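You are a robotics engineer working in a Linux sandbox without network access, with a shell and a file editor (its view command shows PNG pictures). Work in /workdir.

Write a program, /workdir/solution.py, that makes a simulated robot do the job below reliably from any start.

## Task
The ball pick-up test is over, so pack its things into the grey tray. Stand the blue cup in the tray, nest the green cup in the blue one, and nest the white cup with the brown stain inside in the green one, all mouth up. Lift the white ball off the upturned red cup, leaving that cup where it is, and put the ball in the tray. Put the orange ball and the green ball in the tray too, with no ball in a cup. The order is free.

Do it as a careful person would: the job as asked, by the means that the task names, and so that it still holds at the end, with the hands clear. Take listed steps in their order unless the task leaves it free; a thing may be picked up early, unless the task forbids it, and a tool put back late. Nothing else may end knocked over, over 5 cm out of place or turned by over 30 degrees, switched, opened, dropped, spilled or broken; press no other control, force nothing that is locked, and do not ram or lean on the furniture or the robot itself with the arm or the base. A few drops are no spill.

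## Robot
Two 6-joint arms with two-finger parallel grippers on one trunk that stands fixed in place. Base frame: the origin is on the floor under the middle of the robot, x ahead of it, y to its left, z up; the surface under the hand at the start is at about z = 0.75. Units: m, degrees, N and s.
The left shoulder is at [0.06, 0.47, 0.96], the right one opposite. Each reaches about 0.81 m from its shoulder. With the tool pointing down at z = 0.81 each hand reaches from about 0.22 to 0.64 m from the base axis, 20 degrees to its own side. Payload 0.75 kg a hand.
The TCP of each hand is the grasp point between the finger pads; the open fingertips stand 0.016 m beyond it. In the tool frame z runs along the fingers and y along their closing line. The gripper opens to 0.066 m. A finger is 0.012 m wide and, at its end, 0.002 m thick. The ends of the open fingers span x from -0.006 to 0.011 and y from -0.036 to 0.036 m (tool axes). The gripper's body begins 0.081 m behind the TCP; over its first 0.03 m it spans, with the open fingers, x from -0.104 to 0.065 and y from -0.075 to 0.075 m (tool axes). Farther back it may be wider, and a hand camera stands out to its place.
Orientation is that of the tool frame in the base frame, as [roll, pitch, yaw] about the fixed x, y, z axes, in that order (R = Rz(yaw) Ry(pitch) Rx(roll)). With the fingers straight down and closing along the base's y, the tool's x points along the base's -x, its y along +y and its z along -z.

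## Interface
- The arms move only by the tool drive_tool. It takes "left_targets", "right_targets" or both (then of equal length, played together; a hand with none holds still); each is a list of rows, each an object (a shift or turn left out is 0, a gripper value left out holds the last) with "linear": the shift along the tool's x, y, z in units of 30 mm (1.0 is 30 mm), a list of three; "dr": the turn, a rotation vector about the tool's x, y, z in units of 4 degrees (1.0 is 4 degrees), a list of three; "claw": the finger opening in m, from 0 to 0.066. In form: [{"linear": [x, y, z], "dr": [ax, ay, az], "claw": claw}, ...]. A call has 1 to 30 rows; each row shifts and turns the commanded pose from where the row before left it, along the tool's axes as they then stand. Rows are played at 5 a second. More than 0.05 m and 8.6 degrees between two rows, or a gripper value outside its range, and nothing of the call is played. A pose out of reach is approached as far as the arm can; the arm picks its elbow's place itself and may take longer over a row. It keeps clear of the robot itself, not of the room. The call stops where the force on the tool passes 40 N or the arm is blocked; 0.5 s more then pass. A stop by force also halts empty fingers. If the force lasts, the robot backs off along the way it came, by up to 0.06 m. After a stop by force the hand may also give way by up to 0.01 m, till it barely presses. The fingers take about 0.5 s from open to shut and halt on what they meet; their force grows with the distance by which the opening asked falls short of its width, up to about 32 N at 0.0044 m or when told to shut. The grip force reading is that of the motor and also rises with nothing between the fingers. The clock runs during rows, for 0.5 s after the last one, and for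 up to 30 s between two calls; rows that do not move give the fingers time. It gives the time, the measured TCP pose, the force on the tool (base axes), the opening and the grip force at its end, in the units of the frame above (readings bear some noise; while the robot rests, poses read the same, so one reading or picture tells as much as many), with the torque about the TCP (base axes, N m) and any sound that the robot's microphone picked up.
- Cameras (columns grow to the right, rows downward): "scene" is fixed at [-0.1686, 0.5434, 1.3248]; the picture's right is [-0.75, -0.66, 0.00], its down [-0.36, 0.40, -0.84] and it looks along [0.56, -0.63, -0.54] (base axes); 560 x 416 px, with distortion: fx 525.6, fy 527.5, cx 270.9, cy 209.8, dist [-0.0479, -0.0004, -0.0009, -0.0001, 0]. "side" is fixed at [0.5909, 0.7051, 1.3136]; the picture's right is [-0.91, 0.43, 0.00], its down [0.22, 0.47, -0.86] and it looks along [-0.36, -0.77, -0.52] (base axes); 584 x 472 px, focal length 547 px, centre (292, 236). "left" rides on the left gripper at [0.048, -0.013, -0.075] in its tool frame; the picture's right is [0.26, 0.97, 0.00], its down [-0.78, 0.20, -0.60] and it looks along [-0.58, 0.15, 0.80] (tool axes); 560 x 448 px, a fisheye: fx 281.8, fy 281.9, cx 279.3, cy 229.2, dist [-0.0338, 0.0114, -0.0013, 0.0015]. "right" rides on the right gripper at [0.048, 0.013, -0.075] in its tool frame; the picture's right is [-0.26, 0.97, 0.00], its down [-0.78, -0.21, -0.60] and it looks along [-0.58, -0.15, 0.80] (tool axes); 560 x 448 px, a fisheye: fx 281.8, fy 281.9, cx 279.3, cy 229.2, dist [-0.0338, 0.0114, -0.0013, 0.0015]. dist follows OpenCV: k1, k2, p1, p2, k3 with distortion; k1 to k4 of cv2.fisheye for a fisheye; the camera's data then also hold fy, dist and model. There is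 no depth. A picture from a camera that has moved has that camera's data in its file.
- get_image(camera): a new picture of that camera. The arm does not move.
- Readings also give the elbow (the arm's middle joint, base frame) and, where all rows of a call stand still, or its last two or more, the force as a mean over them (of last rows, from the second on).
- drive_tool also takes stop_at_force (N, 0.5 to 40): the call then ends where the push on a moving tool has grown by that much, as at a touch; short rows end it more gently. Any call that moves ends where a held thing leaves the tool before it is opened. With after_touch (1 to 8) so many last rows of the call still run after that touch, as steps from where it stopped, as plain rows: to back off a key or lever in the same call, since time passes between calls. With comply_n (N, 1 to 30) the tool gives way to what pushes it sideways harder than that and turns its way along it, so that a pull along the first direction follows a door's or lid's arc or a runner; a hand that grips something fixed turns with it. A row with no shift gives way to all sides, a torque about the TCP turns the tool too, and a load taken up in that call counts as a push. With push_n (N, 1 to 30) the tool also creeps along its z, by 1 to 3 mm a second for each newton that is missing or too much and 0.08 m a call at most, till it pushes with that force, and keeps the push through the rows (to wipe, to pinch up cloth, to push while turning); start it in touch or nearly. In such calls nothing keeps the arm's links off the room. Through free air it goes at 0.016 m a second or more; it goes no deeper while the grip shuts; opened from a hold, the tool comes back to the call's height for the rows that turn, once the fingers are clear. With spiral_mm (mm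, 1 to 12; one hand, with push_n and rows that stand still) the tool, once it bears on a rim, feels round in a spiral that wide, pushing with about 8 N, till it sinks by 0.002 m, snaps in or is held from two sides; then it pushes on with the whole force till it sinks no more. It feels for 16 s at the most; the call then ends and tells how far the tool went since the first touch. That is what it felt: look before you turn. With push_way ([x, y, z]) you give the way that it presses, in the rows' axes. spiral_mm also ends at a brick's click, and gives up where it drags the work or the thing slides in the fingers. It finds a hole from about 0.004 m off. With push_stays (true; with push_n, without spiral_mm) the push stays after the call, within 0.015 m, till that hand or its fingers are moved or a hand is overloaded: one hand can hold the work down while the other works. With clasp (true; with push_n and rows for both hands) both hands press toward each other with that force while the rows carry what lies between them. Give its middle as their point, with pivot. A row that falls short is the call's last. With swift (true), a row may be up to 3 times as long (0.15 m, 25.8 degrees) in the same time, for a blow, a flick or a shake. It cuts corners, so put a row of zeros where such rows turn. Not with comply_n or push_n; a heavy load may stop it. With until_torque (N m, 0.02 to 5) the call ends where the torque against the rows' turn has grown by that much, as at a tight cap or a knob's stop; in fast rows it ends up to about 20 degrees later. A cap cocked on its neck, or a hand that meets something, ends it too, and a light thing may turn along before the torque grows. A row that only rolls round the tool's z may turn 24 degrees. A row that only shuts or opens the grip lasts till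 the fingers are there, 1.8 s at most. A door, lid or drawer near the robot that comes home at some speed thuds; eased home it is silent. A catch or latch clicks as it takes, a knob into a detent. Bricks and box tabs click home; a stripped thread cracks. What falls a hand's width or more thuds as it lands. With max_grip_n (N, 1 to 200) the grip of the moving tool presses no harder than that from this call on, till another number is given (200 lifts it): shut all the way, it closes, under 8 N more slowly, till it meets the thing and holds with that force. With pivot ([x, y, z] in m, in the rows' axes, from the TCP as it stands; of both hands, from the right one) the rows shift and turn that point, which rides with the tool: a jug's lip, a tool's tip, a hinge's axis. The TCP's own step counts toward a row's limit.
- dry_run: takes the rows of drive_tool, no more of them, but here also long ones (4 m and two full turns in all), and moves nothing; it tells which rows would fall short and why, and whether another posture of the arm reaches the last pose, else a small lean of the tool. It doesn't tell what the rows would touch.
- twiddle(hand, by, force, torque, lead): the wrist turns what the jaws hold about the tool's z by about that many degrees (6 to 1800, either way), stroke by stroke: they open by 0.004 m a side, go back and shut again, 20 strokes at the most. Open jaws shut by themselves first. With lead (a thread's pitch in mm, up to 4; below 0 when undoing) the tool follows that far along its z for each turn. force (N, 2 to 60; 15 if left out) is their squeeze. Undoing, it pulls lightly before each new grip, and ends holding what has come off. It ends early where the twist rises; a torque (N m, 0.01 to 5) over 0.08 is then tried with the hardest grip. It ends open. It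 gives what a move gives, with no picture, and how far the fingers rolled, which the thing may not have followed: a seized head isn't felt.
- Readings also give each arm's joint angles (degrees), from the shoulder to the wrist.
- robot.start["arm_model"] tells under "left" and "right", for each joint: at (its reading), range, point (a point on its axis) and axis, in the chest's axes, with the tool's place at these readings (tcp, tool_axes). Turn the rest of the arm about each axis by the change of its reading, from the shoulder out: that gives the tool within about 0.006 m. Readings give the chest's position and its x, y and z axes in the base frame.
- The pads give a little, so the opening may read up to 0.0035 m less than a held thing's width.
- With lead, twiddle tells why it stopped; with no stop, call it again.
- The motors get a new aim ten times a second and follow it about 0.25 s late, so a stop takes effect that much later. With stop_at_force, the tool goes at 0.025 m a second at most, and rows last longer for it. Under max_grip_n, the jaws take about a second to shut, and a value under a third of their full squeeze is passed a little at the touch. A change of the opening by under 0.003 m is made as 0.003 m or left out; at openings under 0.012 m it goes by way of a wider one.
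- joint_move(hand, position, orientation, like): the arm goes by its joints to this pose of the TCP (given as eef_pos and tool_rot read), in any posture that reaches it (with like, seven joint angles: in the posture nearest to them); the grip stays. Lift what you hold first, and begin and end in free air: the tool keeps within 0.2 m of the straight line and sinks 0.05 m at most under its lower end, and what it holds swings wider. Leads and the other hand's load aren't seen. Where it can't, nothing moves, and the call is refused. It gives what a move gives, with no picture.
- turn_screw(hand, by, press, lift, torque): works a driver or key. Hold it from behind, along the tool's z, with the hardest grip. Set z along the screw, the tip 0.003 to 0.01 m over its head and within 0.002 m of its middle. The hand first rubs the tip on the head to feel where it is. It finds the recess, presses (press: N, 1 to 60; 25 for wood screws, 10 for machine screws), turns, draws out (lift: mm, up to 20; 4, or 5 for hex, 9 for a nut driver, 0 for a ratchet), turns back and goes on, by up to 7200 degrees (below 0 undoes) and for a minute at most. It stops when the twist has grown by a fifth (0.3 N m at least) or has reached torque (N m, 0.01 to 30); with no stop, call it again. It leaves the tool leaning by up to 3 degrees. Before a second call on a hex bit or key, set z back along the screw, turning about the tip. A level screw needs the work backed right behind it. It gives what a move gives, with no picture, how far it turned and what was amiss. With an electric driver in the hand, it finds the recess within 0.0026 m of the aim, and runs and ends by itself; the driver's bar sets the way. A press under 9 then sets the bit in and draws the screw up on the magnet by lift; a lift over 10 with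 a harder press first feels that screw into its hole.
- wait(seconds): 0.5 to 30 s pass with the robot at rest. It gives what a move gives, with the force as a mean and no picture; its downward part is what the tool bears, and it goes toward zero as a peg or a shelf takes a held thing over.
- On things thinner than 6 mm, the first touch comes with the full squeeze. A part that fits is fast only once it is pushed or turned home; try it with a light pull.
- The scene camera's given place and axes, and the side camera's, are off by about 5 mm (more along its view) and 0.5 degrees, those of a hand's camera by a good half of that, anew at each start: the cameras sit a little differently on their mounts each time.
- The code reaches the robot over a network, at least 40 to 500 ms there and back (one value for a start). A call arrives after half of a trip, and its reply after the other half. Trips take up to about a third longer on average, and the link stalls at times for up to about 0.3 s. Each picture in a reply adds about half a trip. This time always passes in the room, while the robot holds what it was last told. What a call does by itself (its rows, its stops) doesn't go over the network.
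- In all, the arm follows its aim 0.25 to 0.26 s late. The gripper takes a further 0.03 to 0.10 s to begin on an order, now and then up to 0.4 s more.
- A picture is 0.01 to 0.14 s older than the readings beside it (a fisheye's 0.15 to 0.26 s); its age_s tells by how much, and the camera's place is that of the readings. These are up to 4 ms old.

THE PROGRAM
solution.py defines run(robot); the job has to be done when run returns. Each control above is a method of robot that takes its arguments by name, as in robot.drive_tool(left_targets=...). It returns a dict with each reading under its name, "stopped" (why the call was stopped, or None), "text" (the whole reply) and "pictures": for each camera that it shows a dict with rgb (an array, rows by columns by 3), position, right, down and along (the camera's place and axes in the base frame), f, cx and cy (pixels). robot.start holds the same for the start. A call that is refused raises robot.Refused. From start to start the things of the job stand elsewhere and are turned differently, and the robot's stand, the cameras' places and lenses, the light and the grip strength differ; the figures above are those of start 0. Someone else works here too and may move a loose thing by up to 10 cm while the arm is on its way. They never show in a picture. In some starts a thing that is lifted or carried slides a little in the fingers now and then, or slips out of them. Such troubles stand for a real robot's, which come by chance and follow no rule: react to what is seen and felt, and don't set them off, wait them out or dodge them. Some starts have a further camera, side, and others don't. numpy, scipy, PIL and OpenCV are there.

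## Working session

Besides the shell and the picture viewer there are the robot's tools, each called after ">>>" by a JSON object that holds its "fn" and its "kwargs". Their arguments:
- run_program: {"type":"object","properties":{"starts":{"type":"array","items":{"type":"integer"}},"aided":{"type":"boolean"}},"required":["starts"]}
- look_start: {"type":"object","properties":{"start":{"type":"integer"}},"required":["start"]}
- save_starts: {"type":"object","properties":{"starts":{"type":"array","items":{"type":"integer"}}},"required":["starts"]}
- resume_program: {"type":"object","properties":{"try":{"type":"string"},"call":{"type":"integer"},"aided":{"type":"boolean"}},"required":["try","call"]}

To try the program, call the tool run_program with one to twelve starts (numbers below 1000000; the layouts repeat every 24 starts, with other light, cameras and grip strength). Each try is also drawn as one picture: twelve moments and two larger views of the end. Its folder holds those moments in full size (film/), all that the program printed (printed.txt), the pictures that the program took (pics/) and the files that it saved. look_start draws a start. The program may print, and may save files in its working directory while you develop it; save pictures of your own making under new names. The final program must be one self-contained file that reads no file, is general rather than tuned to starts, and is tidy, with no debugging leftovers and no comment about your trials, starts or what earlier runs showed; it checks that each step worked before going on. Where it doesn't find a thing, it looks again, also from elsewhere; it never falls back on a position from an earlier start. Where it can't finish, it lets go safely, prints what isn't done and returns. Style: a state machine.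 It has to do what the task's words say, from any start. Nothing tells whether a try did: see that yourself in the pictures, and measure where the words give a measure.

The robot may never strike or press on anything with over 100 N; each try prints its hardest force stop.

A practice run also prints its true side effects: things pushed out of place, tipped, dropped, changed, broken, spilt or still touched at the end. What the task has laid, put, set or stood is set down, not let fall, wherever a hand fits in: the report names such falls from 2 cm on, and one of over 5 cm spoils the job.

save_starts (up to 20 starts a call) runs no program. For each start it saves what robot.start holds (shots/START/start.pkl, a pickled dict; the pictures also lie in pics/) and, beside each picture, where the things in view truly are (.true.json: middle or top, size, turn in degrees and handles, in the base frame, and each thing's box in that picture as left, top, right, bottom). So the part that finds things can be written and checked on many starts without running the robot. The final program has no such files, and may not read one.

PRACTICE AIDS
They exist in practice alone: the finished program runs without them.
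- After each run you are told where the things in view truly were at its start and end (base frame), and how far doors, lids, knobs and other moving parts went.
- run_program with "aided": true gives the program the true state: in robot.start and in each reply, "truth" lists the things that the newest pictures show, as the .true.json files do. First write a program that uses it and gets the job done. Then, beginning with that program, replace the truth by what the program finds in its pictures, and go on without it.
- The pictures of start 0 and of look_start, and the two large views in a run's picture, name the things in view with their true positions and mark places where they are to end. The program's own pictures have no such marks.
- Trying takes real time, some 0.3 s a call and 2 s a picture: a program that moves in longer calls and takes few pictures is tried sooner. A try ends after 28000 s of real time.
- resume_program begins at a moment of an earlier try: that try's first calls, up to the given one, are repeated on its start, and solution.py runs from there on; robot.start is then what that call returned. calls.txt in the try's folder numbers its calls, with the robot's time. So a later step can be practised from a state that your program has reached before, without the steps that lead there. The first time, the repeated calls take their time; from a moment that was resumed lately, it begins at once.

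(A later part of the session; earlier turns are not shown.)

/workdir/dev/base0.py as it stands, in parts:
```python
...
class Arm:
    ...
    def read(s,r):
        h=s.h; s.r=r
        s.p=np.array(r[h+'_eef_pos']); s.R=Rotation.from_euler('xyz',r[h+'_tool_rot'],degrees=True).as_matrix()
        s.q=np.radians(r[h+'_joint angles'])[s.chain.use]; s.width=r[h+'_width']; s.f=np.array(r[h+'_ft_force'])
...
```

View /workdir/view/g.png

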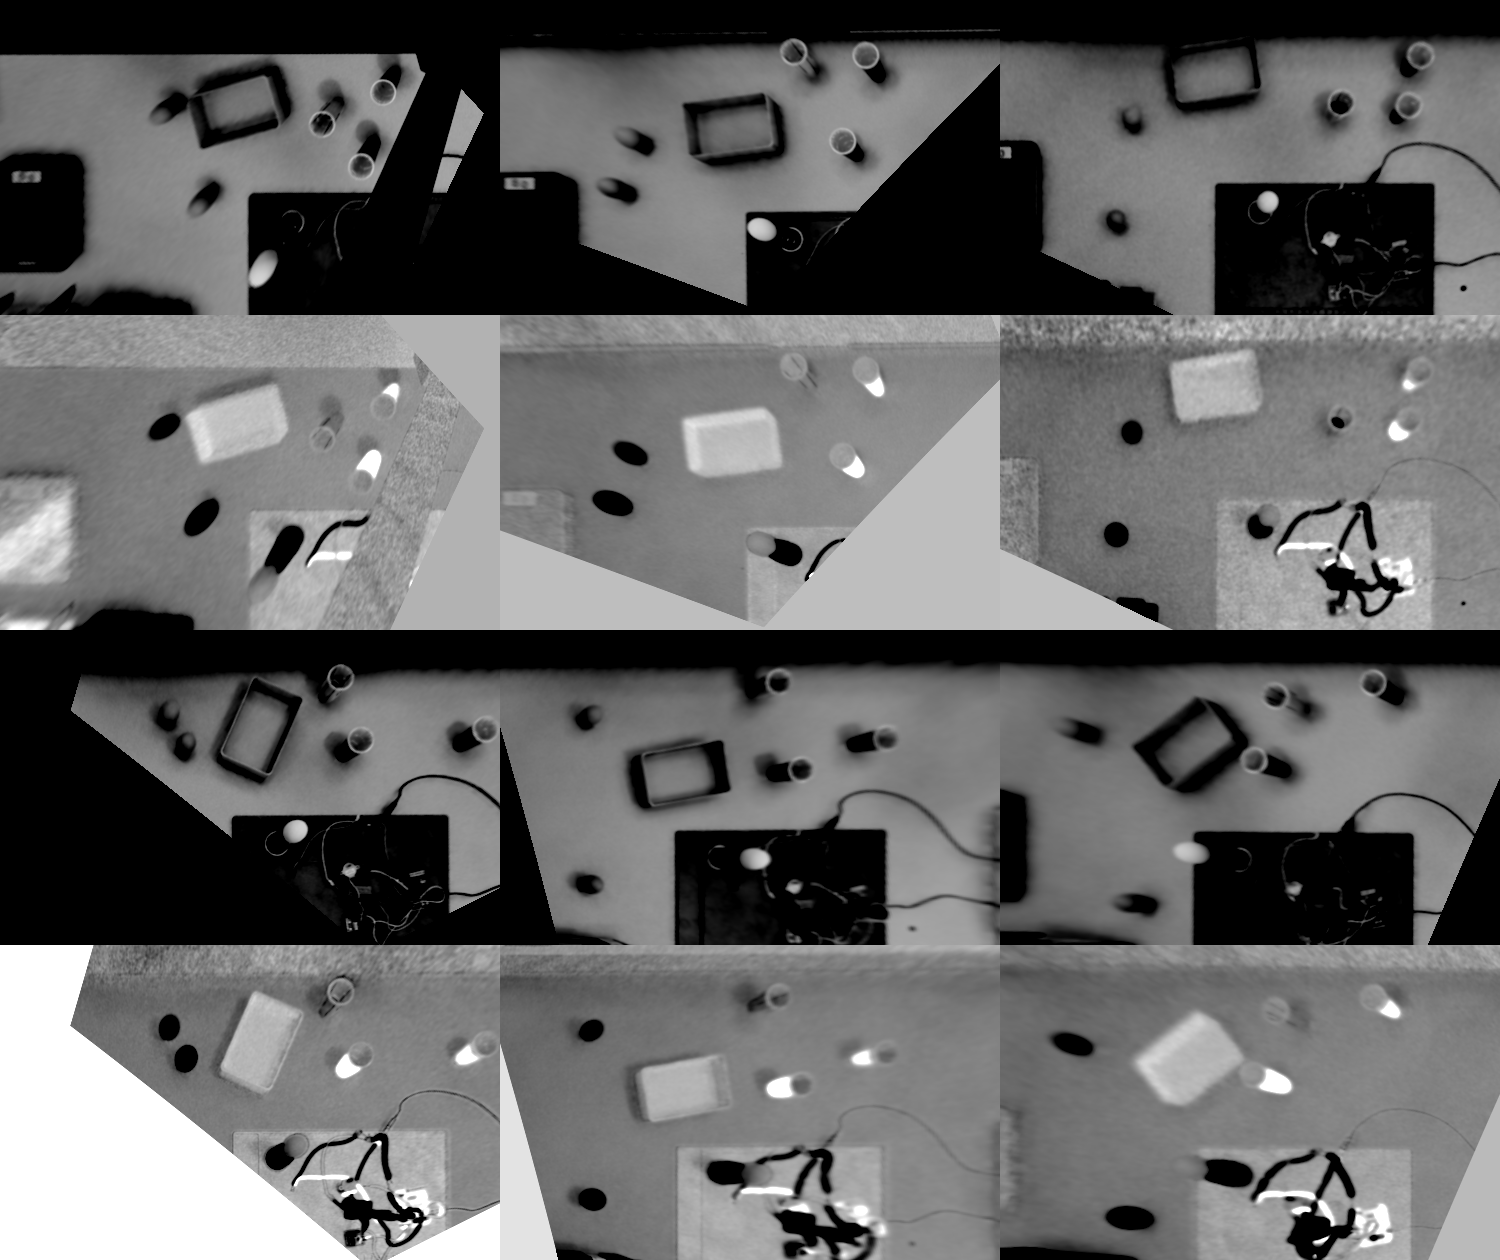

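```bash
cd /workdir; cat > dev/p0_head.py <<'E'
"""Pack three cups (nested) and three balls into the grey tray.

The fixed cameras give a rough map of the bench. Every grip and every set-down
is then guided by the working hand's own camera, by fitting the known shapes
(cup rim, ball outline, tray outline) to its pictures. A state machine picks the
next step from what is seen, and checks each step before it goes on.
"""
import cv2
import numpy as np
from scipy.spatial.transform import Rotation

# Sizes of the things (m).
TABLE_Z = 0.75
BALL_R = 0.02
CUP_H, CUP_R, CUP_FOOT_R = 0.045, 0.025, 0.016
RIM_R, RIM_TUBE = 0.0237, 0.0013          # the rolled rim: a ring of round section
RIM_H = CUP_H - RIM_TUBE
NEST_RISE = 0.0065
TRAY_HALF = np.array([0.085, 0.055])
TRAY_H, TRAY_WALL, TRAY_FLOOR, TRAY_CORNER = 0.028, 0.003, 0.004, 0.011
BENCH = (0.12, 0.80, -0.62, 0.62)         # x and y range that is searched

UP = np.array([0.0, 0.0, 1.0])


# ---------------------------------------------------------------- geometry

def rot(vector):
    return Rotation.from_rotvec(np.array(vector, float)).as_matrix()


def rotvec(matrix):
    return Rotation.from_matrix(matrix).as_rotvec()


def norm(v):
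    return np.linalg.norm(v, axis=-1)


def unit(v):
    return v / np.maximum(norm(v), 1e-12)[..., None]


def flat_distance(a, b):
    return norm(np.asarray(a)[..., :2] - np.asarray(b)[..., :2])


def at_height(point, z):
    return np.array([point[0], point[1], z])


def circle(n):
    angle = np.arange(n) * 2 * np.pi / n
    return np.c_[np.cos(angle), np.sin(angle), np.zeros(n)]


def ring(centre, axis, radius, n):
    """n points on the circle about each centre and axis."""
    u = unit(np.cross(axis, [0.31, 0.95, 0.02]))
    v = np.cross(axis, u)
    c = circle(n)
    spokes = c[:, :1] * u[..., None, :] + c[:, 1:2] * v[..., None, :]
    return np.asarray(centre)[..., None, :] + np.asarray(radius)[..., None, None] * spokes


def box_about(point, reach):
    return point[0] - reach, point[0] + reach, point[1] - reach, point[1] + reach

E
cat > dev/p1_vision.py <<'E'

# ------------------------------------------------------------------ vision

class View:
    """A picture with its camera model.

    `tone` holds, per pixel, log brightness and the log ratios red/green and
    blue/green, all taken against the bare bench as this camera shows it.
    """

    def __init__(self, picture, bench_tone=None):
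        self.origin = np.array(picture["position"], float)
        axes = np.array([picture["right"], picture["down"], picture["along"]], float).T
        self.axes = Rotation.from_matrix(axes).as_matrix()
        self.focal = np.array([picture["f"], picture.get("fy", picture["f"])])
        self.centre = np.array([picture["cx"], picture["cy"]])
        self.fisheye = picture.get("model") == "fisheye"
        self.dist = np.zeros(5)
        dist = picture.get("dist", ())
        self.dist[:len(dist)] = dist
        rgb = np.asarray(picture["rgb"], np.float32)
        log = np.log(cv2.GaussianBlur(rgb, (0, 0), 0.7) + 8)
        self.tone = np.dstack([log.mean(2), log[..., 0] - log[..., 1], log[..., 2] - log[..., 1]])
        self.bench_tone = self.measure_bench() if bench_tone is None else bench_tone
        self.tone -= self.bench_tone

    def measure_bench(self):
        tones = self.plan(self.tone, TABLE_Z, (0.22, 0.46, -0.5, 0.5), 0.005).reshape(-1, 3)
        tones = tones[np.isfinite(tones[:, 0])]
        if len(tones) < 200:
            tones = self.tone.reshape(-1, 3)
        return np.median(tones[tones[:, 0] >= np.median(tones[:, 0])], 0)

    def turn_about(self, pivot, turn):
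        self.origin = pivot + turn @ (self.origin - pivot)
        self.axes = turn @ self.axes

    def project(self, points):
        c = (np.asarray(points) - self.origin) @ self.axes
        k = self.dist
        if self.fisheye:
            r = np.maximum(np.hypot(c[..., 0], c[..., 1]), 1e-9)
            t = np.minimum(np.arctan2(r, c[..., 2]), 1.6)
            t2 = t * t
            t = t * (1 + t2 * (k[0] + t2 * (k[1] + t2 * (k[2] + t2 * k[3]))))
            xy = c[..., :2] * (t / r)[..., None]
        else:
            z = np.maximum(c[..., 2], 1e-3)
            x, y = c[..., 0] / z, c[..., 1] / z
            r2 = np.minimum(x * x + y * y, 1.0)
            g = 1 + r2 * (k[0] + r2 * (k[1] + r2 * k[4]))
            xy = np.stack([x * g + 2 * k[2] * x * y + k[3] * (r2 + 2 * x * x),
                           y * g + 2 * k[3] * x * y + k[2] * (r2 + 2 * y * y)], -1)
        return xy * self.focal + self.centre

    def pixels_per_m(self, point):
        return self.focal[0] / norm(point - self.origin)

    def sample(self, image, pixels):
        """Values of the image at these pixels; NaN outside the picture."""
        shape = pixels.shape[:-1]
        count = int(np.prod(shape))
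        grid = np.zeros((count // 1024 + 1) * 2048, np.float32)
        grid[:2 * count] = np.clip(pixels, -9, 9999).ravel()
        values = cv2.remap(image, grid.reshape(-1, 1024, 2), None, cv2.INTER_LINEAR,
                           borderValue=(np.nan,) * 3)
        values = values.reshape((-1,) + image.shape[2:])[:count].reshape(shape + image.shape[2:])
        if self.fisheye:
            values[norm(pixels - self.centre) > 1.03 * self.focal[0]] = np.nan
        return values

    def tones_at(self, points):
        return self.sample(self.tone, self.project(points))

    def plan(self, image, z, box, step):
        """The image laid out on the level plane at height z, indexed [x, y]."""
        return self.sample(image, self.project(level_grid(z, box, step)))


def level_grid(z, box, step):
    x, y = np.meshgrid(np.arange(box[0], box[1], step), np.arange(box[2], box[3], step),
                       indexing="ij")
    return np.dstack([x, y, np.full_like(x, z)])


def peaks(scores, points, least, apart, most):
    """The best-scoring points that lie well apart, best first."""
    keep = scores >= least
    scores, points = scores[keep], points[keep]
    found = []
    while len(scores) and len(found) < most:
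        best = points[np.argmax(scores)]
        found.append(best)
        keep = flat_distance(points, best) > apart
        scores, points = scores[keep], points[keep]
    return found


def is_colour(tone, colour):
    light, red, blue = tone[..., 0], tone[..., 1], tone[..., 2]
    if colour == "orange ball":
        return (red > 0.2) & (red < 0.75) & (blue < -0.42)
    if colour == "green ball":
        return (red < -0.17) & (blue < -0.3) & (blue < 1.25 * red)
    if colour == "white ball":
        return (abs(red) < 0.09) & (blue > -0.2) & (blue - red < 0.03) & (light > -0.9)
    if colour == "blue cup":
        return (blue > 0.22) & (red < -0.08)
    if colour == "green cup":
        return (red < -0.25) & (blue < -0.12) & (blue > 1.1 * red)
    if colour == "white cup":
        return (abs(red) < 0.1) & (abs(blue) < 0.12) & (light > -1.2)
    if colour == "red cup":
        return (red > 0.7) & (blue > -0.35)
    if colour == "stain":
        return (red - blue > 0.25) & (red > 0.1) & (light < -0.7)
    raise ValueError(colour)


def fit_outline(view, outline, guess, spread, respond, spans):
    """Fit the parameters of a closed outline to the edges in a picture.

    outline(parameters) gives its points in space. respond(at) gives the edge
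    strength (1 for a clear edge), where at(shift) samples the tones across the
    outline. Returns the parameters, and the share of the outline's points in
    the picture, and of all its points, that lie on an edge.
    """
    guess, spread = np.array(guess, float), np.array(spread, float)
    x = guess.copy()
    for span in spans:
        pixels = view.project(outline(x))
        tangent = unit(np.roll(pixels, -1, 0) - np.roll(pixels, 1, 0))
        normal = np.c_[tangent[:, 1], -tangent[:, 0]]
        normal *= np.sign(np.sum(normal * (pixels - pixels.mean(0))))
        steps = np.arange(-span, span + 0.01, 0.25)

        def at(shift):
            return view.sample(view.tone, pixels[:, None] + (steps + shift)[:, None] * normal[:, None])

        response = respond(at)
        seen = np.isfinite(response).all(1)
        response = np.nan_to_num(response)
        best = np.argmax(response * (1 - 0.25 * (steps / span) ** 2), 1)
        strength = response[np.arange(len(best)), best] * seen * (abs(steps[best]) < span - 0.1)
        edges = pixels + steps[best, None] * normal
        weight = np.clip(strength, 0, 1) ** 2

        def misfit(parameters):
            return np.sum((edges - view.project(outline(parameters))) * normal, 1)

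        for scale in (0.6 * span, 0.3 * span, 0.2 * span):
            error = misfit(x)
            slope = np.stack([(error - misfit(x + d)) * 100 for d in np.diag(spread / 100)], 1)
            w = 2 * weight / (1 + (error / max(scale, 0.5)) ** 2) ** 2
            x += spread * np.linalg.solve(slope.T * w @ slope + np.eye(len(x)),
                                          slope.T * w @ error - (x - guess) / spread)
    hits = np.sum((abs(misfit(x)) < max(1.0, 0.4 * span)) & (strength > 0.5))
    return x, hits / max(seen.sum(), 1), hits / len(seen)


class Sighting:
    """Where a fit put a thing, and how much of its outline was found."""

    def __init__(self, centre, support, cover, axis=UP, yaw=0.0):
        self.centre, self.support, self.cover = centre, support, cover
        self.axis, self.yaw = axis, yaw


def fit_rim(view, centre, axis=UP, height_spread=0.01, tilt_spread=0.08):
    half = max(RIM_TUBE * view.pixels_per_m(centre), 0.9)

    def outline(x):
        return ring(x[:3], rot([x[3], x[4], 0]) @ axis, RIM_R, 72)

    def respond(at):
        gap = min(1.0, half)
        inner = at(gap - half)[..., 0] - at(-gap - half)[..., 0]
        outer = at(half - gap)[..., 0] - at(half + gap)[..., 0]
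        both = np.stack([inner, outer]) / 0.05
        return np.mean(np.sign(both) * np.log1p(abs(both)), 0)

    x, support, cover = fit_outline(
        view, outline, np.r_[centre, 0, 0], [0.01, 0.01, height_spread, tilt_spread, tilt_spread],
        respond, [half + 2, 0.5 * half + 1.5, 2])
    return Sighting(x[:3], support, cover, rot([x[3], x[4], 0]) @ axis)


def rim_scores(view, z, box):
    """For each point of a level grid: how much of a bright rim lies round it."""
    step, margin = 0.001, 30
    wide = np.array(box) + np.array([-1, 1, -1, 1]) * margin * step
    light = view.plan(np.ascontiguousarray(view.tone[..., 0]), z, wide, step)
    light = cv2.GaussianBlur(light, (3, 3), 0.6)
    rows, cols = light.shape[0] - 2 * margin, light.shape[1] - 2 * margin
    total = np.zeros((rows, cols), np.float32)
    spokes = circle(40)[:, :2]
    for spoke in spokes:
        inner, on, outer = (light[i:i + rows, j:j + cols] for i, j in
                            np.rint(margin + np.outer(RIM_R / step + np.array([-3.5, 0, 3.5]), spoke)).astype(int))
        total += np.nan_to_num(np.clip((on - np.maximum(inner, outer)) / 0.06 + 0.1, -0.2, 1))
    return total / len(spokes), level_grid(z, wide, step)[margin:-margin, margin:-margin]


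def find_rims(view, heights, box, most=6, least=0.3, **spreads):
    """Level cup rims at about one of these heights, best first."""
    maps = [rim_scores(view, z, box) for z in heights]
    scores = np.concatenate([m[0].ravel() for m in maps])
    points = np.concatenate([m[1].reshape(-1, 3) for m in maps])
    return [fit_rim(view, point, **spreads) for point in peaks(scores, points, least, 0.02, most)]


def cup_colours(view, rim):
    """Shares of each colour on the visible outer wall, and of stain inside."""
    depths = np.linspace(0.008, 0.04, 9)
    radii = np.interp(depths, [0, CUP_H], [RIM_R - 0.001, CUP_FOOT_R])
    middles = rim.centre - depths[:, None] * rim.axis
    wall = ring(middles, np.tile(rim.axis, (len(depths), 1)), radii, 36)
    floor = ring(np.tile(rim.centre - 0.04 * rim.axis, (3, 1)), np.tile(rim.axis, (3, 1)),
                 np.array([0.004, 0.008, 0.011]), 12)

    def off_axis_at_rim(points):
        ray = view.origin - points
        reach = ((rim.centre - points) @ rim.axis) / (ray @ rim.axis)
        return norm(points + reach[..., None] * ray - rim.centre)

    facing = np.sum(unit(wall - middles[:, None]) * unit(view.origin - wall), -1) > 0.25
    shares = {}
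    for points, names in ((wall[facing & (off_axis_at_rim(wall) > CUP_R + 0.002)],
                           ("blue cup", "green cup", "white cup")),
                          (floor[off_axis_at_rim(floor) < RIM_R - 0.003], ("stain",))):
        tones = view.tones_at(points)
        tones = tones[np.isfinite(tones[:, 0])]
        if len(tones) >= 5:
            shares.update({name: is_colour(tones, name).mean() for name in names})
    return shares


def ball_outline(view, centre, n, scale=1.0):
    ray = centre - view.origin
    sine = np.minimum(BALL_R / norm(ray), 0.9)
    return ring(centre - ray * (sine ** 2)[..., None], unit(ray),
                scale * BALL_R * np.sqrt(1 - sine ** 2), n)


def tone_step(inner, outer, name):
    """How clearly two tones differ, as at the edge of this ball (1 is clear)."""
    step = inner - outer
    if name == "white ball":
        return norm(step * [1, 2, 2]) / 0.08
    return norm(step * [0.25, 1, 1]) / 0.15


def fit_ball(view, name, centre, height_spread=0.01):
    size = BALL_R * view.pixels_per_m(centre)
    inset = max(2.0, 0.05 * size)

    def respond(at):
        matches = is_colour(at(-inset - 1), name)
        return np.log1p(1.7 * tone_step(at(-1), at(1), name)) * np.where(matches, 1, 0.3)

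    x, support, cover = fit_outline(
        view, lambda x: ball_outline(view, x, 60), centre, [0.01, 0.01, height_spread],
        respond, [0.15 * size + 2, 0.06 * size + 1.5, 2])
    return Sighting(x, support, cover)


def find_balls(view, name, heights, box, most=3, least=0.3, **spreads):
    """Balls of this colour with their middle at about one of these heights, best first."""
    points = np.concatenate([level_grid(z, box, 0.003).reshape(-1, 3) for z in heights])
    for scale in (0.1, 0.55):
        inside = is_colour(view.tones_at(ball_outline(view, points, 6, scale)), name)
        points = points[inside.mean(1) > 0.45]
    if not len(points):
        return []
    core, inner, outer = (view.tones_at(ball_outline(view, points, 20, s)) for s in (0.5, 0.84, 1.16))
    contrast = np.nan_to_num(np.clip(tone_step(inner, outer, name) / 1.5, 0, 1))
    even = np.nan_to_num(np.clip(1.5 - norm(core - inner) / 0.4, 0, 1))
    scores = np.mean(contrast * even * is_colour(inner, name) * is_colour(core, name), 1)
    return [fit_ball(view, name, point, **spreads) for point in peaks(scores, points, least, 0.025, most)]


def tray_edge(n=80):
    """Points round the tray's outer wall in its own frame, with their normals."""
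    straight = TRAY_HALF - TRAY_CORNER
    arcs = [np.r_[straight * corner, 0] + TRAY_CORNER * circle(24)[np.arange(6 * i, 6 * i + 7) % 24]
            for i, corner in enumerate([(1, 1), (-1, 1), (-1, -1), (1, -1)])]
    path = np.vstack(arcs + [arcs[0][:1]])
    length = np.r_[0, np.cumsum(norm(np.diff(path, axis=0)))]
    marks = np.linspace(0, length[-1], n, endpoint=False)
    points = np.stack([np.interp(marks, length, path[:, i]) for i in range(3)], 1)
    return points, unit(np.cross(np.roll(points, -1, 0) - np.roll(points, 1, 0), UP))


TRAY_EDGE, TRAY_NORMALS = tray_edge()


def tray_tint(tone):
    return tone[..., 2] - tone[..., 1]


def fit_tray(view, centre, yaw, height_spread=0.005, tilt_spread=0.03):
    """Fit the tray's silhouette; its centre is the middle of its underside."""
    turn = rot(yaw * UP)
    facing = np.sum(TRAY_NORMALS @ turn.T * (view.origin - centre - TRAY_EDGE @ turn.T), 1) > 0
    shape = TRAY_EDGE + np.where(facing, 0.001, TRAY_H)[:, None] * UP
    scale = view.pixels_per_m(centre)
    gap = max(1.5, 0.0015 * scale)

    def outline(x):
        return x[:3] + shape @ (rot([x[4], x[5], 0]) @ rot(x[3] * UP)).T

    def respond(at):
        inner, outer = (tray_tint(at(side * gap) + at(side * gap * 2)) / 2 for side in (-1, 1))
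        step = cv2.blur(inner - outer, (5, 1))
        return step / 0.06 * ((inner < 0.3) & (outer > -0.12))

    x, support, cover = fit_outline(
        view, outline, np.r_[centre, yaw, 0, 0], [0.02, 0.02, height_spread, 0.2, tilt_spread, tilt_spread],
        respond, [0.012 * scale + 1, 0.006 * scale + 1, 0.003 * scale + 1, 0.002 * scale + 1.5])
    return Sighting(x[:3], support, cover, rot([x[4], x[5], 0]) @ UP, x[3])


def find_tray(view, box, yaws, **spreads):
    """The tray: a patch of its size that is bluer than the bench round it."""
    step, margin = 0.003, 38
    wide = np.array(box) + np.array([-1, 1, -1, 1]) * margin * step
    z = TABLE_Z + TRAY_H / 2
    tone = view.plan(view.tone, z, wide, step)
    tint = tray_tint(tone)
    usable = (tone[..., 0] > -1.0) & (tint > -0.1) & (tint < 0.22)
    vote = np.where(usable, np.clip((tint - 0.05) / 0.03, -1, 1), 0).astype(np.float32)
    offsets = level_grid(0, np.array([-margin, margin + 0.5, -margin, margin + 0.5]) * step, step)
    best = (0.0, None, None)
    for yaw in yaws:
        outside = np.max(abs(offsets @ rot(yaw * UP))[..., :2] - TRAY_HALF, -1)
        inner, band = outside < 0, (outside > 0.006) & (outside < 0.022)
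        template = (inner / inner.sum() - band / band.sum()).astype(np.float32)
        scores = cv2.matchTemplate(vote, template, cv2.TM_CCORR) / 2
        i, j = np.unravel_index(np.argmax(scores), scores.shape)
        if scores[i, j] > best[0]:
            best = scores[i, j], np.array([box[0] + i * step, box[2] + j * step, TABLE_Z]), yaw
    return fit_tray(view, best[1], best[2], **spreads) if best[0] > 0.3 else None

E
cat > dev/lib.py <<'E'
import glob
exec(''.join(open(f).read() for f in sorted(glob.glob('/workdir/dev/p[0-9]_*.py'))))
import pickle,json,time,sys
np.set_printoptions(precision=2,suppress=True,linewidth=200)
def truth_of(s):
    th={}
    for f in glob.glob(f'/workdir/shots/{s}/pics/*.true.json'):
        for t in json.load(open(f))['things']:
            if 'centre' in t and ('cup' in t['name'] or 'ball' in t['name']): th[(t['name'],tuple(t['centre']))]=t
    return list(th.values())
E
cat > dev/t_fixed.py <<'E'
exec(open('dev/lib.py').read())
E={k:[] for k in ('cup','falsecup','ball','falseball','tray','white')}
t0=time.time()
for s in range(40):
    d=pickle.load(open(f'shots/{s}/start.pkl','rb')); T=truth_of(s)
    cups=np.array([t['centre'] for t in T if 'cup' in t['name'] and t['tilt']<90]); balls=np.array([t['centre'] for t in T if 'tennis' in t['name']]); tray=[t for t in T if 'tray' in t['name']][0]
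    for c in ('scene','side'):
        v=View(d['pictures'][c]); n=0; names=[]
        for r in find_rims(v,[TABLE_Z+RIM_H],BENCH,height_spread=1e-4,tilt_spread=1e-3):
            e=flat_distance(cups,r.centre).min(); col=cup_colours(v,r)
            if e<0.03: E['cup'].append([e*1000,r.support,r.cover,max(col.values(),default=0)]); n+=1; names.append(max(('blue cup','green cup','white cup'),key=lambda k:col.get(k,0)))
            else: E['falsecup'].append([e*1000,r.support,r.cover,max(col.values(),default=0)])
        if n<3 or len(set(names))<3: print(s,c,'cups',n,names)
        for name,z in (('orange ball',.77),('green ball',.77),('white ball',.816)):
            f=find_balls(v,name,[z],BENCH,height_spread=1e-4); ok=False
            for i,r in enumerate(f):
                e=flat_distance(balls[abs(balls[:,2]-z)<.01],r.centre).min()
                if e<.03: E['ball' if z<.8 else 'white'].append([e*1000,r.support,r.cover,i]); ok=True
                else:
                    E['falseball'].append([e*1000,r.support,r.cover,z>.8])
                    if r.support>.7 and z<.8: print(s,c,'false',name,r.centre,r.support)
            if not ok: print(s,c,'miss',name)
        r=find_tray(v,BENCH,np.radians(np.arange(0,180,6)),height_spread=1e-4,tilt_spread=1e-3)
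        if r is None: print(s,c,'no tray')
        else: E['tray'].append([flat_distance(r.centre,tray['centre'])*1000,r.support,r.cover,abs((np.degrees(r.yaw)-tray['yaw']+90)%180-90)])
print(time.time()-t0)
for k,v in E.items():
    print(k,len(v))
    if v: print(np.percentile(np.array(v,float),[0,5,50,95,100],axis=0).T)
E
python3 dev/t_fixed.py
```

```text
1 side false orange ball [ 0.71 -0.29  0.77] 0.7166666666666667
12 scene false orange ball [0.54 0.62 0.77] 0.75
15 side cups 3 ['white cup', 'white cup', 'blue cup']
27 side miss white ball
29 side miss white ball
36 side cups 3 ['white cup', 'blue cup', 'white cup']
37 side cups 3 ['white cup', 'white cup', 'white cup']
37 side miss white ball
135.03033304214478
cup 240
[[ 0.64  1.43  6.96 17.09 25.17]
 [ 0.53  1.    1.    1.    1.  ]
 [ 0.53  1.    1.    1.    1.  ]
 [ 0.13  0.61  0.9   1.    1.  ]]
falsecup 188
[[ 98.82 188.48 292.69 418.61 675.74]
 [  0.21   0.4    0.61   0.78   0.82]
 [  0.21   0.4    0.61   0.78   0.82]
 [  0.     0.16   0.91   1.     1.  ]]
ball 175
[[ 0.26  1.94  8.25 23.35 29.87]
 [ 0.3   0.33  1.    1.    1.  ]
 [ 0.3   0.33  1.    1.    1.  ]
 [ 0.    0.    0.    1.    1.  ]]
falseball 183
[[ 30.19  36.65 339.95 523.74 938.  ]
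 [  0.22   0.33   0.72   0.93   1.  ]
 [  0.22   0.33   0.7    0.93   1.  ]
 [  0.     0.     1.     1.     1.  ]]
tray 80
[[  0.72   2.26   8.61  23.66 460.71]
 [  0.23   0.47   0.66   0.94   0.97]
 [  0.23   0.47   0.66   0.94   0.97]
 [  0.     0.04   0.59   2.2   18.01]]
white 77
[[ 0.32  2.11  5.81 18.02 27.84]
 [ 0.88  0.98  1.    1.    1.  ]
 [ 0.88  0.98  1.    1.    1.  ]
 [ 0.    0.    0.    0.    0.  ]]
```

```bash
cd /workdir; cat > dev/t_hand.py <<'E'
exec(open('dev/lib.py').read())
from scipy.optimize import least_squares
for s in (5,21,15):
    D=pickle.load(open(f'runs/005_start{s}/data.pkl','rb')); st=pickle.load(open(f'shots/{s}/start.pkl','rb'))
    ref={h:View(st['pictures'][h]).bench_tone for h in ('left','right')}
    T=truth_of(s); tray=[t for t in T if 'tray' in t['name']][0]
    print('start',s)
    grp=[]
    for d in D[2:]:
        v=View(d['pic'],ref[d['h']]); o=d['o'].copy(); t0=time.time()
        if d['tag'].startswith('cup'):
            o[2]=TABLE_Z+RIM_H; f=find_rims(v,o[2]+np.array([-.006,0,.006]),box_about(o,.035),most=1)
        elif d['tag'].startswith('tray'):
            o[2]=TABLE_Z; f=[find_tray(v,box_about(o,.04),np.radians(tray['yaw']+np.arange(-9,10,3)),height_spread=.01,tilt_spread=.08)]
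        else:
            f=[r for n in (['white ball'] if o[2]>.8 else ['orange ball','green ball']) for r in find_balls(v,n,o[2]+np.array([-.008,0,.008]),box_about(o,.035),most=1)]
        if not f or f[0] is None: print('  ',d['tag'],'MISS'); continue
        r=f[0]
        print('  %-10s %-5s'%(d['tag'],d['h']),'err',np.round((r.centre-o)*1000,1),'sup %.2f %.2f'%(r.support,r.cover),'tilt',np.round(np.degrees(np.cross(r.axis,UP))[:2],1),'yaw %.1f'%((np.degrees(r.yaw)-tray['yaw']) if 'tray' in d['tag'] else 0),'%.2fs'%(time.time()-t0))
E
python3 dev/t_hand.py
```

```text
start 5
  cup0.12    left  err [3.2 5.8 1.1] sup 1.00 1.00 tilt [-0.8  0.2] yaw 0.0 0.03s
  cup0.04    left  err [1.7 4.1 1.5] sup 1.00 1.00 tilt [-1.   0.2] yaw 0.0 0.03s
  cup0.004   left  err [1.7 3.4 1.2] sup 0.76 0.76 tilt [-0.5  3.3] yaw 0.0 0.03s
  cup0.12    left  err [5.  5.1 0.9] sup 1.00 1.00 tilt [-1.2 -0.2] yaw 0.0 0.03s
  cup0.04    left  err [2.7 3.6 1.2] sup 1.00 1.00 tilt [-1.2  0.5] yaw 0.0 0.03s
  cup0.004   left  err [2.1 3.3 2. ] sup 0.81 0.81 tilt [-2.6  0. ] yaw 0.0 0.03s
  tray0.14   left  err [ 6.   6.3 -0.8] sup 1.00 0.95 tilt [-1.4  0.9] yaw -0.2 0.05s
  tray0.06   left  err [ 4.5  5.2 -1. ] sup 0.90 0.76 tilt [-1.1  1.2] yaw -0.6 0.05s
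  ball0.12   right err [ 1.4  4.8 -7.2] sup 1.00 1.00 tilt [0. 0.] yaw 0.0 0.02s
  ball0.04   right err [ 0.7  2.8 -3. ] sup 1.00 1.00 tilt [0. 0.] yaw 0.0 0.02s
  ball0.004  right err [ 0.   1.8 -1.8] sup 1.00 1.00 tilt [0. 0.] yaw 0.0 0.02s
  ball0.12   right err [ 0.3  5.1 -2.5] sup 1.00 1.00 tilt [0. 0.] yaw 0.0 0.02s
  ball0.04   right err [-0.4  2.5 -0.8] sup 1.00 1.00 tilt [0. 0.] yaw 0.0 0.02s
  ball0.004  right err [-0.2  1.6 -0.4] sup 0.98 0.98 tilt [0. 0.] yaw 0.0 0.02s
  tray0.14   right err [-3.5  8.7  1.2] sup 1.00 0.81 tilt [-2.3 -0.9] yaw -2.7 0.05s
  tray0.06   right err [-2.2  7.7  3.1] sup 0.95 0.74 tilt [-2.1 -1.1] yaw -2.6 0.07s
  white0.12  left  err [1.5 4.2 1.2] sup 1.00 1.00 tilt [0. 0.] yaw 0.0 0.03s
  white0.04  left  err [0.9 2.7 0.5] sup 1.00 1.00 tilt [0. 0.] yaw 0.0 0.02s
  white0.004 left  err [0.5 1.9 0.4] sup 0.98 0.98 tilt [0. 0.] yaw 0.0 0.03s
start 21
  cup0.12    left  err [ 0.6 -2.2  0.1] sup 1.00 1.00 tilt [ 0.1 -0.5] yaw 0.0 0.03s
  cup0.04    left  err [ 0.2 -0.6  0.9] sup 1.00 1.00 tilt [ 0.4 -0.9] yaw 0.0 0.03s
  cup0.004   left  err [ 0.4 -0.4  1. ] sup 0.81 0.81 tilt [-1.1  1. ] yaw 0.0 0.03s
  cup0.12    left  err [-0.3 -0.7 -0.9] sup 1.00 1.00 tilt [ 0.1 -0.9] yaw 0.0 0.03s
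  cup0.04    left  err [ 0.4 -0.9 -0.4] sup 1.00 1.00 tilt [ 0.4 -0.4] yaw 0.0 0.03s
  cup0.004   left  err [ 0.7 -0.7  0.7] sup 0.89 0.89 tilt [0.8 1.1] yaw 0.0 0.03s
  tray0.14   left  err [-0.7 -1.  -0.5] sup 0.99 0.95 tilt [ 0.4 -0.2] yaw -2.1 0.05s
  tray0.06   left  err [-0.3 -0.7 -0.6] sup 0.89 0.79 tilt [ 0.5 -0. ] yaw -2.3 0.05s
  ball0.12   right err [-7.6  8.3 -4.7] sup 1.00 1.00 tilt [0. 0.] yaw 0.0 0.02s
  ball0.04   right err [-2.9  3.  -0.7] sup 1.00 1.00 tilt [0. 0.] yaw 0.0 0.02s
  ball0.004  right err [-0.7  0.7  0.3] sup 1.00 1.00 tilt [0. 0.] yaw 0.0 0.02s
  ball0.12   right err [-8.8  8.3  0. ] sup 1.00 1.00 tilt [0. 0.] yaw 0.0 0.02s
  ball0.04   right err [-2.6  3.1  0.7] sup 1.00 1.00 tilt [0. 0.] yaw 0.0 0.02s
  ball0.004  right err [-0.5  1.2  0.3] sup 1.00 1.00 tilt [0. 0.] yaw 0.0 0.02s
  tray0.14   right err [-11.9   7.3   3.7] sup 1.00 0.70 tilt [-2.5 -3.3] yaw -2.3 0.05s
  tray0.06   right err [-5.8  4.   4.6] sup 0.93 0.69 tilt [-2.9 -3.6] yaw -3.4 0.05s
  white0.12  left  err [ 0.1 -0.2  3.1] sup 0.98 0.98 tilt [0. 0.] yaw 0.0 0.02s
  white0.04  left  err [ 0.  -0.5  1.2] sup 0.98 0.98 tilt [0. 0.] yaw 0.0 0.02s
  white0.004 left  err [ 0.3 -0.6  0.3] sup 1.00 1.00 tilt [0. 0.] yaw 0.0 0.02s
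start 15
  cup0.12    left  err [-2.6  3.3 -0.8] sup 1.00 1.00 tilt [-0.4 -3.5] yaw 0.0 0.03s
  cup0.04    left  err [ 0.8  4.  -1.7] sup 1.00 1.00 tilt [-0.4 -2.9] yaw 0.0 0.03s
  cup0.004   left  err [ 2.   3.  -0.7] sup 0.85 0.85 tilt [ 2.1 -0.7] yaw 0.0 0.03s
  cup0.12    left  err [-3.   0.8 -1.6] sup 1.00 1.00 tilt [ 0.4 -2.8] yaw 0.0 0.03s
  cup0.04    left  err [ 1.2  2.6 -1.8] sup 1.00 1.00 tilt [ 0.6 -2.6] yaw 0.0 0.03s
  cup0.004   left  err [ 3.4  3.3 -1.6] sup 0.88 0.88 tilt [-0. -0.] yaw 0.0 0.03s
  tray0.14   left  err [-4.6  3.6 -2.1] sup 1.00 0.42 tilt [-1.3 -2.7] yaw 3.0 0.05s
  tray0.06   left  err [ 2.4  3.4 -5. ] sup 1.00 0.61 tilt [-0.7 -3.3] yaw 3.5 0.05s
  ball0.12   right err [-5.1 -1.4 -8.3] sup 1.00 1.00 tilt [0. 0.] yaw 0.0 0.02s
  ball0.04   right err [-2.6 -5.2 -2.8] sup 1.00 1.00 tilt [0. 0.] yaw 0.0 0.02s
  ball0.004  right err [-1.9 -6.6 -1.4] sup 1.00 1.00 tilt [0. 0.] yaw 0.0 0.02s
  ball0.12   right err [-8.4 -3.1 -1. ] sup 1.00 1.00 tilt [0. 0.] yaw 0.0 0.02s
  ball0.04   right err [-3.8 -7.1 -0.1] sup 1.00 1.00 tilt [0. 0.] yaw 0.0 0.02s
  ball0.004  right err [-1.6 -7.6  0.7] sup 1.00 1.00 tilt [0. 0.] yaw 0.0 0.02s
  tray0.14   right err [-10.   -5.6   1.7] sup 0.99 0.99 tilt [-1.1 -2.5] yaw -2.0 0.05s
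  tray0.06   right err [-6.  -6.6  1.6] sup 0.92 0.82 tilt [-0.7 -2.7] yaw -2.6 0.05s
  white0.12  right err [-4.3 -9.1 -1.6] sup 1.00 0.57 tilt [0. 0.] yaw 0.0 0.02s
  white0.04  right err [  0.3 -11.8  -2.3] sup 1.00 1.00 tilt [0. 0.] yaw 0.0 0.02s
  white0.004 right err [  2.3 -12.4  -2.7] sup 1.00 1.00 tilt [0. 0.] yaw 0.0 0.02s
```

```bash
cd /workdir; cat > dev/t_tips.py <<'E'
exec(open('dev/lib.py').read())
tiles=[]
for h in ('left','right'):
  for s in (0,4,13):
    d=pickle.load(open(f'shots/{s}/start.pkl','rb')); v=View(d['pictures'][h])
    p=np.array(d[h+'_eef_pos']); R=Rotation.from_euler('xyz',d[h+'_tool_rot'],degrees=True).as_matrix()
    if s==0: print(h,R.T@(v.origin-p)*1000)
    for sg in (-1,1):
        c=np.rint(v.project(p+R@[0,sg*.035,.008])); S=3.5
        im=cv2.resize(cv2.getRectSubPix(((d['pictures'][h]['rgb']/255)**.5*255).astype(np.uint8),(81,81),tuple(c)),None,fx=S,fy=S,interpolation=cv2.INTER_CUBIC)
        for x in (-.006,.006):
            for y in (.033,.036):
                u=(v.project(p+R@[x,sg*y,.016])-c+40.5)*S; cv2.circle(im,tuple(u.astype(int)),2,(255,0,0) if y<.035 else (0,0,255),-1)
        tiles.append(im)
D=pickle.load(open('runs/005_start5/data.pkl','rb'))
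top=np.vstack([np.hstack(tiles[:6]),np.hstack(tiles[6:])])
ims=[]
for s,i in ((5,4),(15,4),(21,7)):
    d=pickle.load(open(f'runs/005_start{s}/data.pkl','rb'))[i]; v=View(d['pic']); o=d['o'].copy(); o[2]=TABLE_Z+RIM_H
    r=find_rims(v,o[2]+np.array([-.006,0,.006]),box_about(o,.035),most=1)[0]
    c=np.rint(v.project(r.centre)); S=3
    im=cv2.resize(cv2.getRectSubPix(d['pic']['rgb'],(189,189),tuple(c)),None,fx=S,fy=S,interpolation=cv2.INTER_CUBIC)
    for u in (v.project(ring(r.centre,r.axis,RIM_R,72))-c+94.5)*S: cv2.circle(im,tuple(u.astype(int)),1,(255,0,0),-1)
    ims.append(im)
bot=np.hstack(ims); bot=cv2.resize(bot,(top.shape[1],bot.shape[0]))
cv2.imwrite('view/g.png',np.vstack([top,bot])[:,:,::-1])
E
python3 dev/t_tips.py
```

```text
left [ 49.58 -11.34 -74.22]
right [ 49.63  13.67 -75.24]
```

View /workdir/view/g.png

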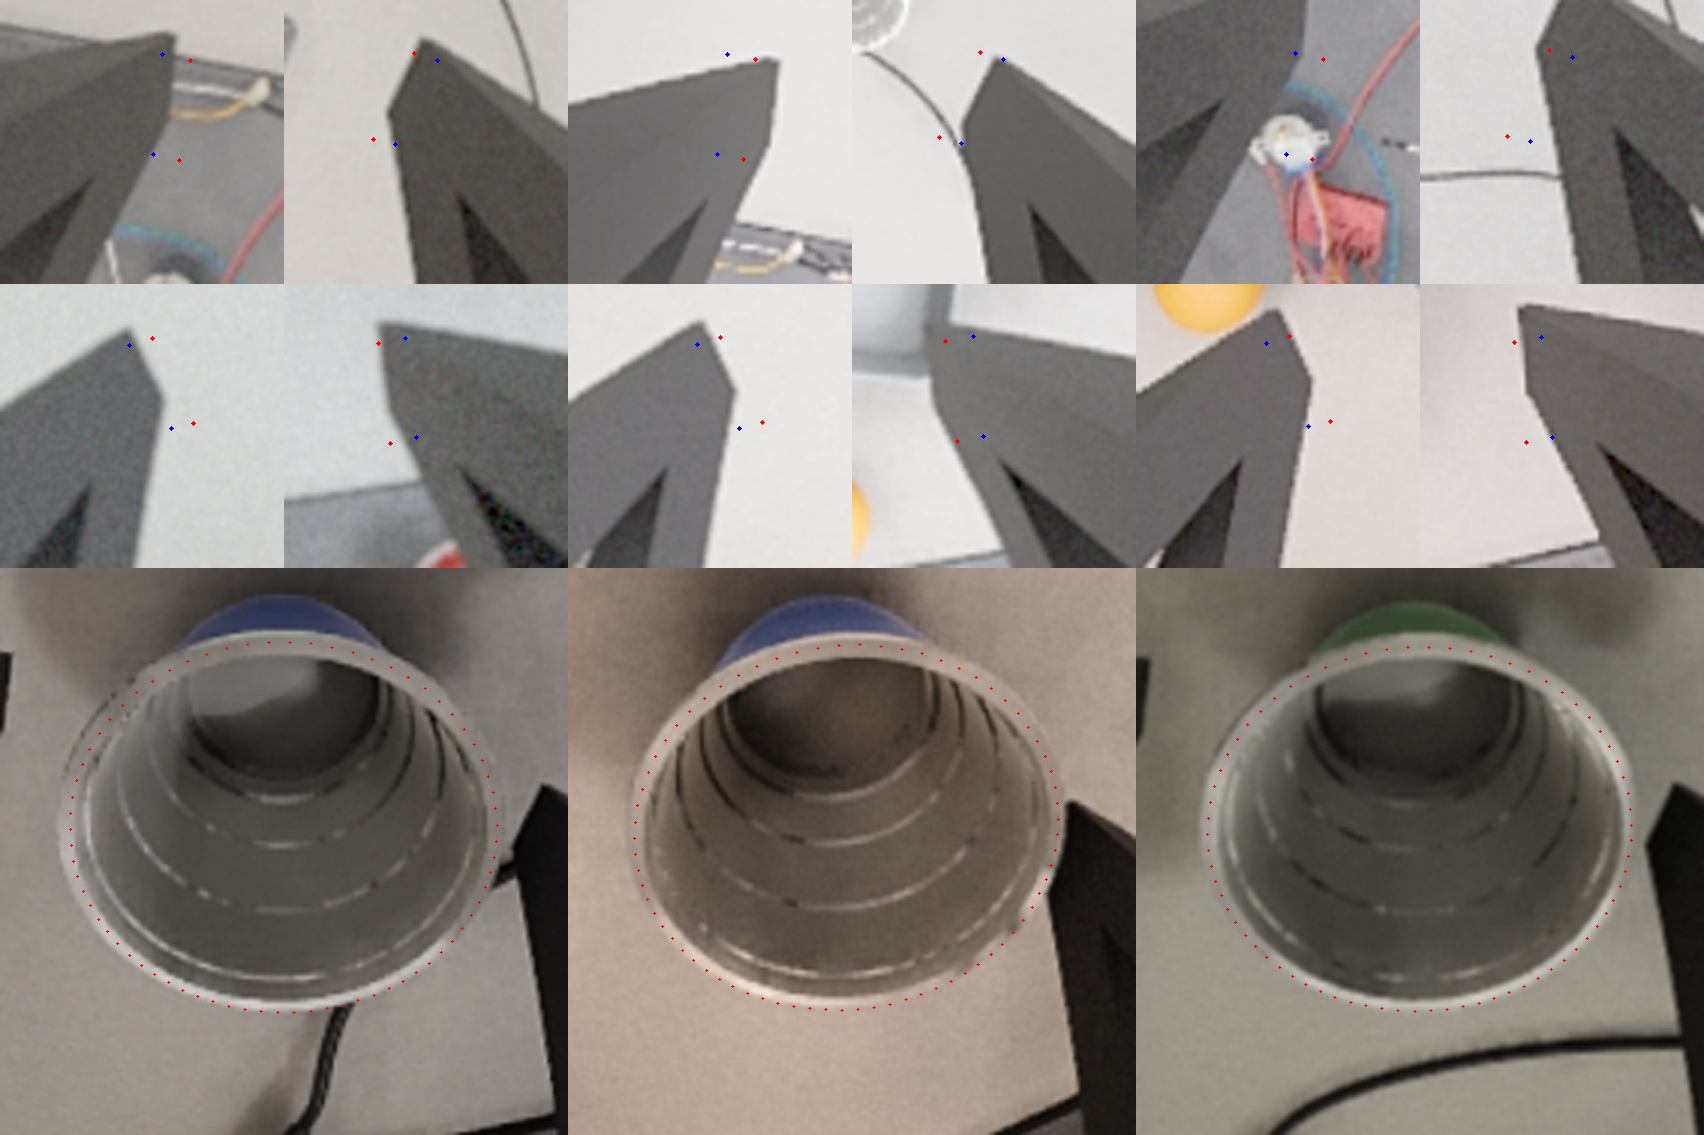

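```bash
cd /workdir; cat > dev/t_tips2.py <<'E'
exec(open('dev/lib.py').read())
from scipy.optimize import least_squares
def lines(sh):
    xa,xb,sx,sx2,sy,yi,yo=sh
    out=[]
    for sg in (-1,1):
        A=np.array([xa,sg*yo,.016]);Ai=np.array([xa,sg*yi,.016]);B=np.array([xb,sg*yi,.016])
        D=A+.016*np.array([sx2,sg*sy,-1]);C=B+.02*np.array([-sx,0,-1])
        out+=[(D,A,sg),(Ai,B,sg),(B,C,sg)]
    return out
ts=np.linspace(.15,.85,8)[:,None]
def pts(sh): return np.vstack([a+ts*(b-a) for a,b,_ in lines(sh)])
def normals(v,p,R,sh):
    N=[]
    for a,b,sg in lines(sh):
        u=v.project(p+np.array([a,b])@R.T); t=unit(u[1]-u[0]); N+=[np.array([t[1],-t[0]])*-sg]*8
    return np.array(N)
sh0=np.array([.007,-.0025,.3,.3,.4,.033,.035]); items=[]
for s in range(40):
    d=pickle.load(open(f'shots/{s}/start.pkl','rb'))
    for h in ('left','right'):
        v=View(d['pictures'][h]); p=np.array(d[h+'_eef_pos']); R=Rotation.from_euler('xyz',d[h+'_tool_rot'],degrees=True).as_matrix()
        items.append([v,p,R,np.zeros(3),s,h])
M=np.array([np.r_[R.T@(v.origin-p)*1000,np.degrees(rotvec(R.T@v.axes))] for v,p,R,*_ in items]); print('given mounts',M[::2].mean(0),M[::2].std(0),M[1::2].mean(0),M[1::2].std(0))
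sh=sh0
for it in range(4):
    obs=[]
    for k,(v,p,R,t,s,h) in enumerate(items):
        N=normals(v,p,R,sh); L=np.ascontiguousarray(v.tone[...,0])
        if it<2:
            g=np.arange(-.012,.0121,.001); G=np.stack(np.meshgrid(g,g,g[::2],indexing='ij'),-1).reshape(-1,3)
            uv=v.project(p+(pts(sh)[None]+G[:,None])@R.T)
            sc=np.nanmean(np.clip(v.sample(L,uv+3*N)-v.sample(L,uv-3*N),0,.5)*(v.sample(L,uv-3*N)<-.9),1)-0.02*norm(G)/.01
            t=items[k][3]=G[np.nanargmax(sc)]
        uv=v.project(p+(pts(sh)+t)@R.T); st=np.arange(-5,5.01,.25)
        f=lambda o:np.exp(v.sample(L,uv[:,None]+(st+o)[:,None]*N[:,None]))
        r=(f(1)-f(-1))*(f(-2.5)<.4); b=np.argmax(r,1)
        obs.append((uv+st[b,None]*N,N,r.max(1)>.05))
    def res(x):
        P=pts(x[:7]); T=x[7:].reshape(-1,3)
        return np.concatenate([np.sum((e-v.project(p+(P+t)@R.T))*N,1)*w for (v,p,R,*_),(e,N,w),t in zip(items,obs,T)]+[T.ravel()/.004*.5,[(x[5]-.033)/1e-5]])
    import scipy.sparse as sp
    S=sp.lil_matrix((80*48+241,247)); S[:,:7]=1
    for k in range(80): S[k*48:k*48+48,7+3*k:10+3*k]=1; S[80*48+3*k:80*48+3*k+3,7+3*k:10+3*k]=1
    o=least_squares(res,np.r_[sh,np.ravel([i[3] for i in items])],jac_sparsity=S,loss='soft_l1',f_scale=.5,x_scale=np.r_[.001,.001,.1,.1,.1,.001,.001,np.full(240,.001)],max_nfev=25)
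    sh=o.x[:7]; T=o.x[7:].reshape(-1,3)
    for i,t in zip(items,T): i[3]=t
    print(it,np.array2string(sh,precision=4),'rms',np.median(abs(o.fun[:3840])),'T mean',T[::2].mean(0)*1000,T[1::2].mean(0)*1000,'std',T.std(0)*1000,'max',abs(T).max(0)*1000)
print('corr given vs shift',[np.corrcoef(M[::2,i],T[::2,i])[0,1] for i in range(3)])
print([ (items[k][4],items[k][5],np.round(T[k]*1000,1)) for k in (0,1,10,11,42,43,30,31,26)])
E
python3 dev/t_tips2.py
```

```text
given mounts [ 48.23 -12.69 -74.14 -31.15 -23.97  72.44] [1.28 0.88 0.47 0.05 0.07 0.06] [ 48.25  12.85 -75.01 -25.66 -33.37 100.79] [0.96 0.76 0.15 0.05 0.06 0.07]
0 [ 0.008  -0.0013  0.1915  0.2032  0.4367  0.033   0.0352] rms 0.30300425392314057 T mean [ 0.37 -0.22  0.63] [ 0.45 -0.13 -1.16] std [2.84 1.96 2.99] max [ 7.92  4.69 10.19]
1 [ 0.0082 -0.0015  0.1898  0.2102  0.4074  0.033   0.0351] rms 0.264189744019366 T mean [ 0.23 -0.19  0.68] [ 0.41 -0.19 -1.32] std [2.73 1.93 2.97] max [ 7.82  4.7  10.13]
2 [ 0.0082 -0.0015  0.1901  0.2154  0.3905  0.033   0.0353] rms 0.2608794027646012 T mean [ 0.21 -0.19  0.69] [ 0.4  -0.2  -1.33] std [2.73 1.93 2.99] max [ 7.73  4.68 10.15]
3 [ 0.0082 -0.0015  0.1888  0.2138  0.3944  0.033   0.0353] rms 0.25637616764641863 T mean [ 0.2  -0.19  0.69] [ 0.39 -0.2  -1.33] std [2.73 1.93 2.98] max [ 7.74  4.69 10.1 ]
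corr given vs shift [np.float64(0.5337020180041445), np.float64(0.3313004632441296), np.float64(0.4075219232573493)]
[(0, 'left', array([ 1. , -1.2, -2. ])), (0, 'right', array([ 1. , -0.4, -2.8])), (5, 'left', array([-0.6,  2.8, -1.2])), (5, 'right', array([0.8, 1.1, 1. ])), (21, 'left', array([ 0. , -0.5,  0.7])), (21, 'right', array([-1.4,  0. ,  0.3])), (15, 'left', array([-1.6,  1.2,  3.2])), (15, 'right', array([ 3.2, -1.7, -1.5])), (13, 'left', array([ 7.7, -2.2, -0.8]))]
```

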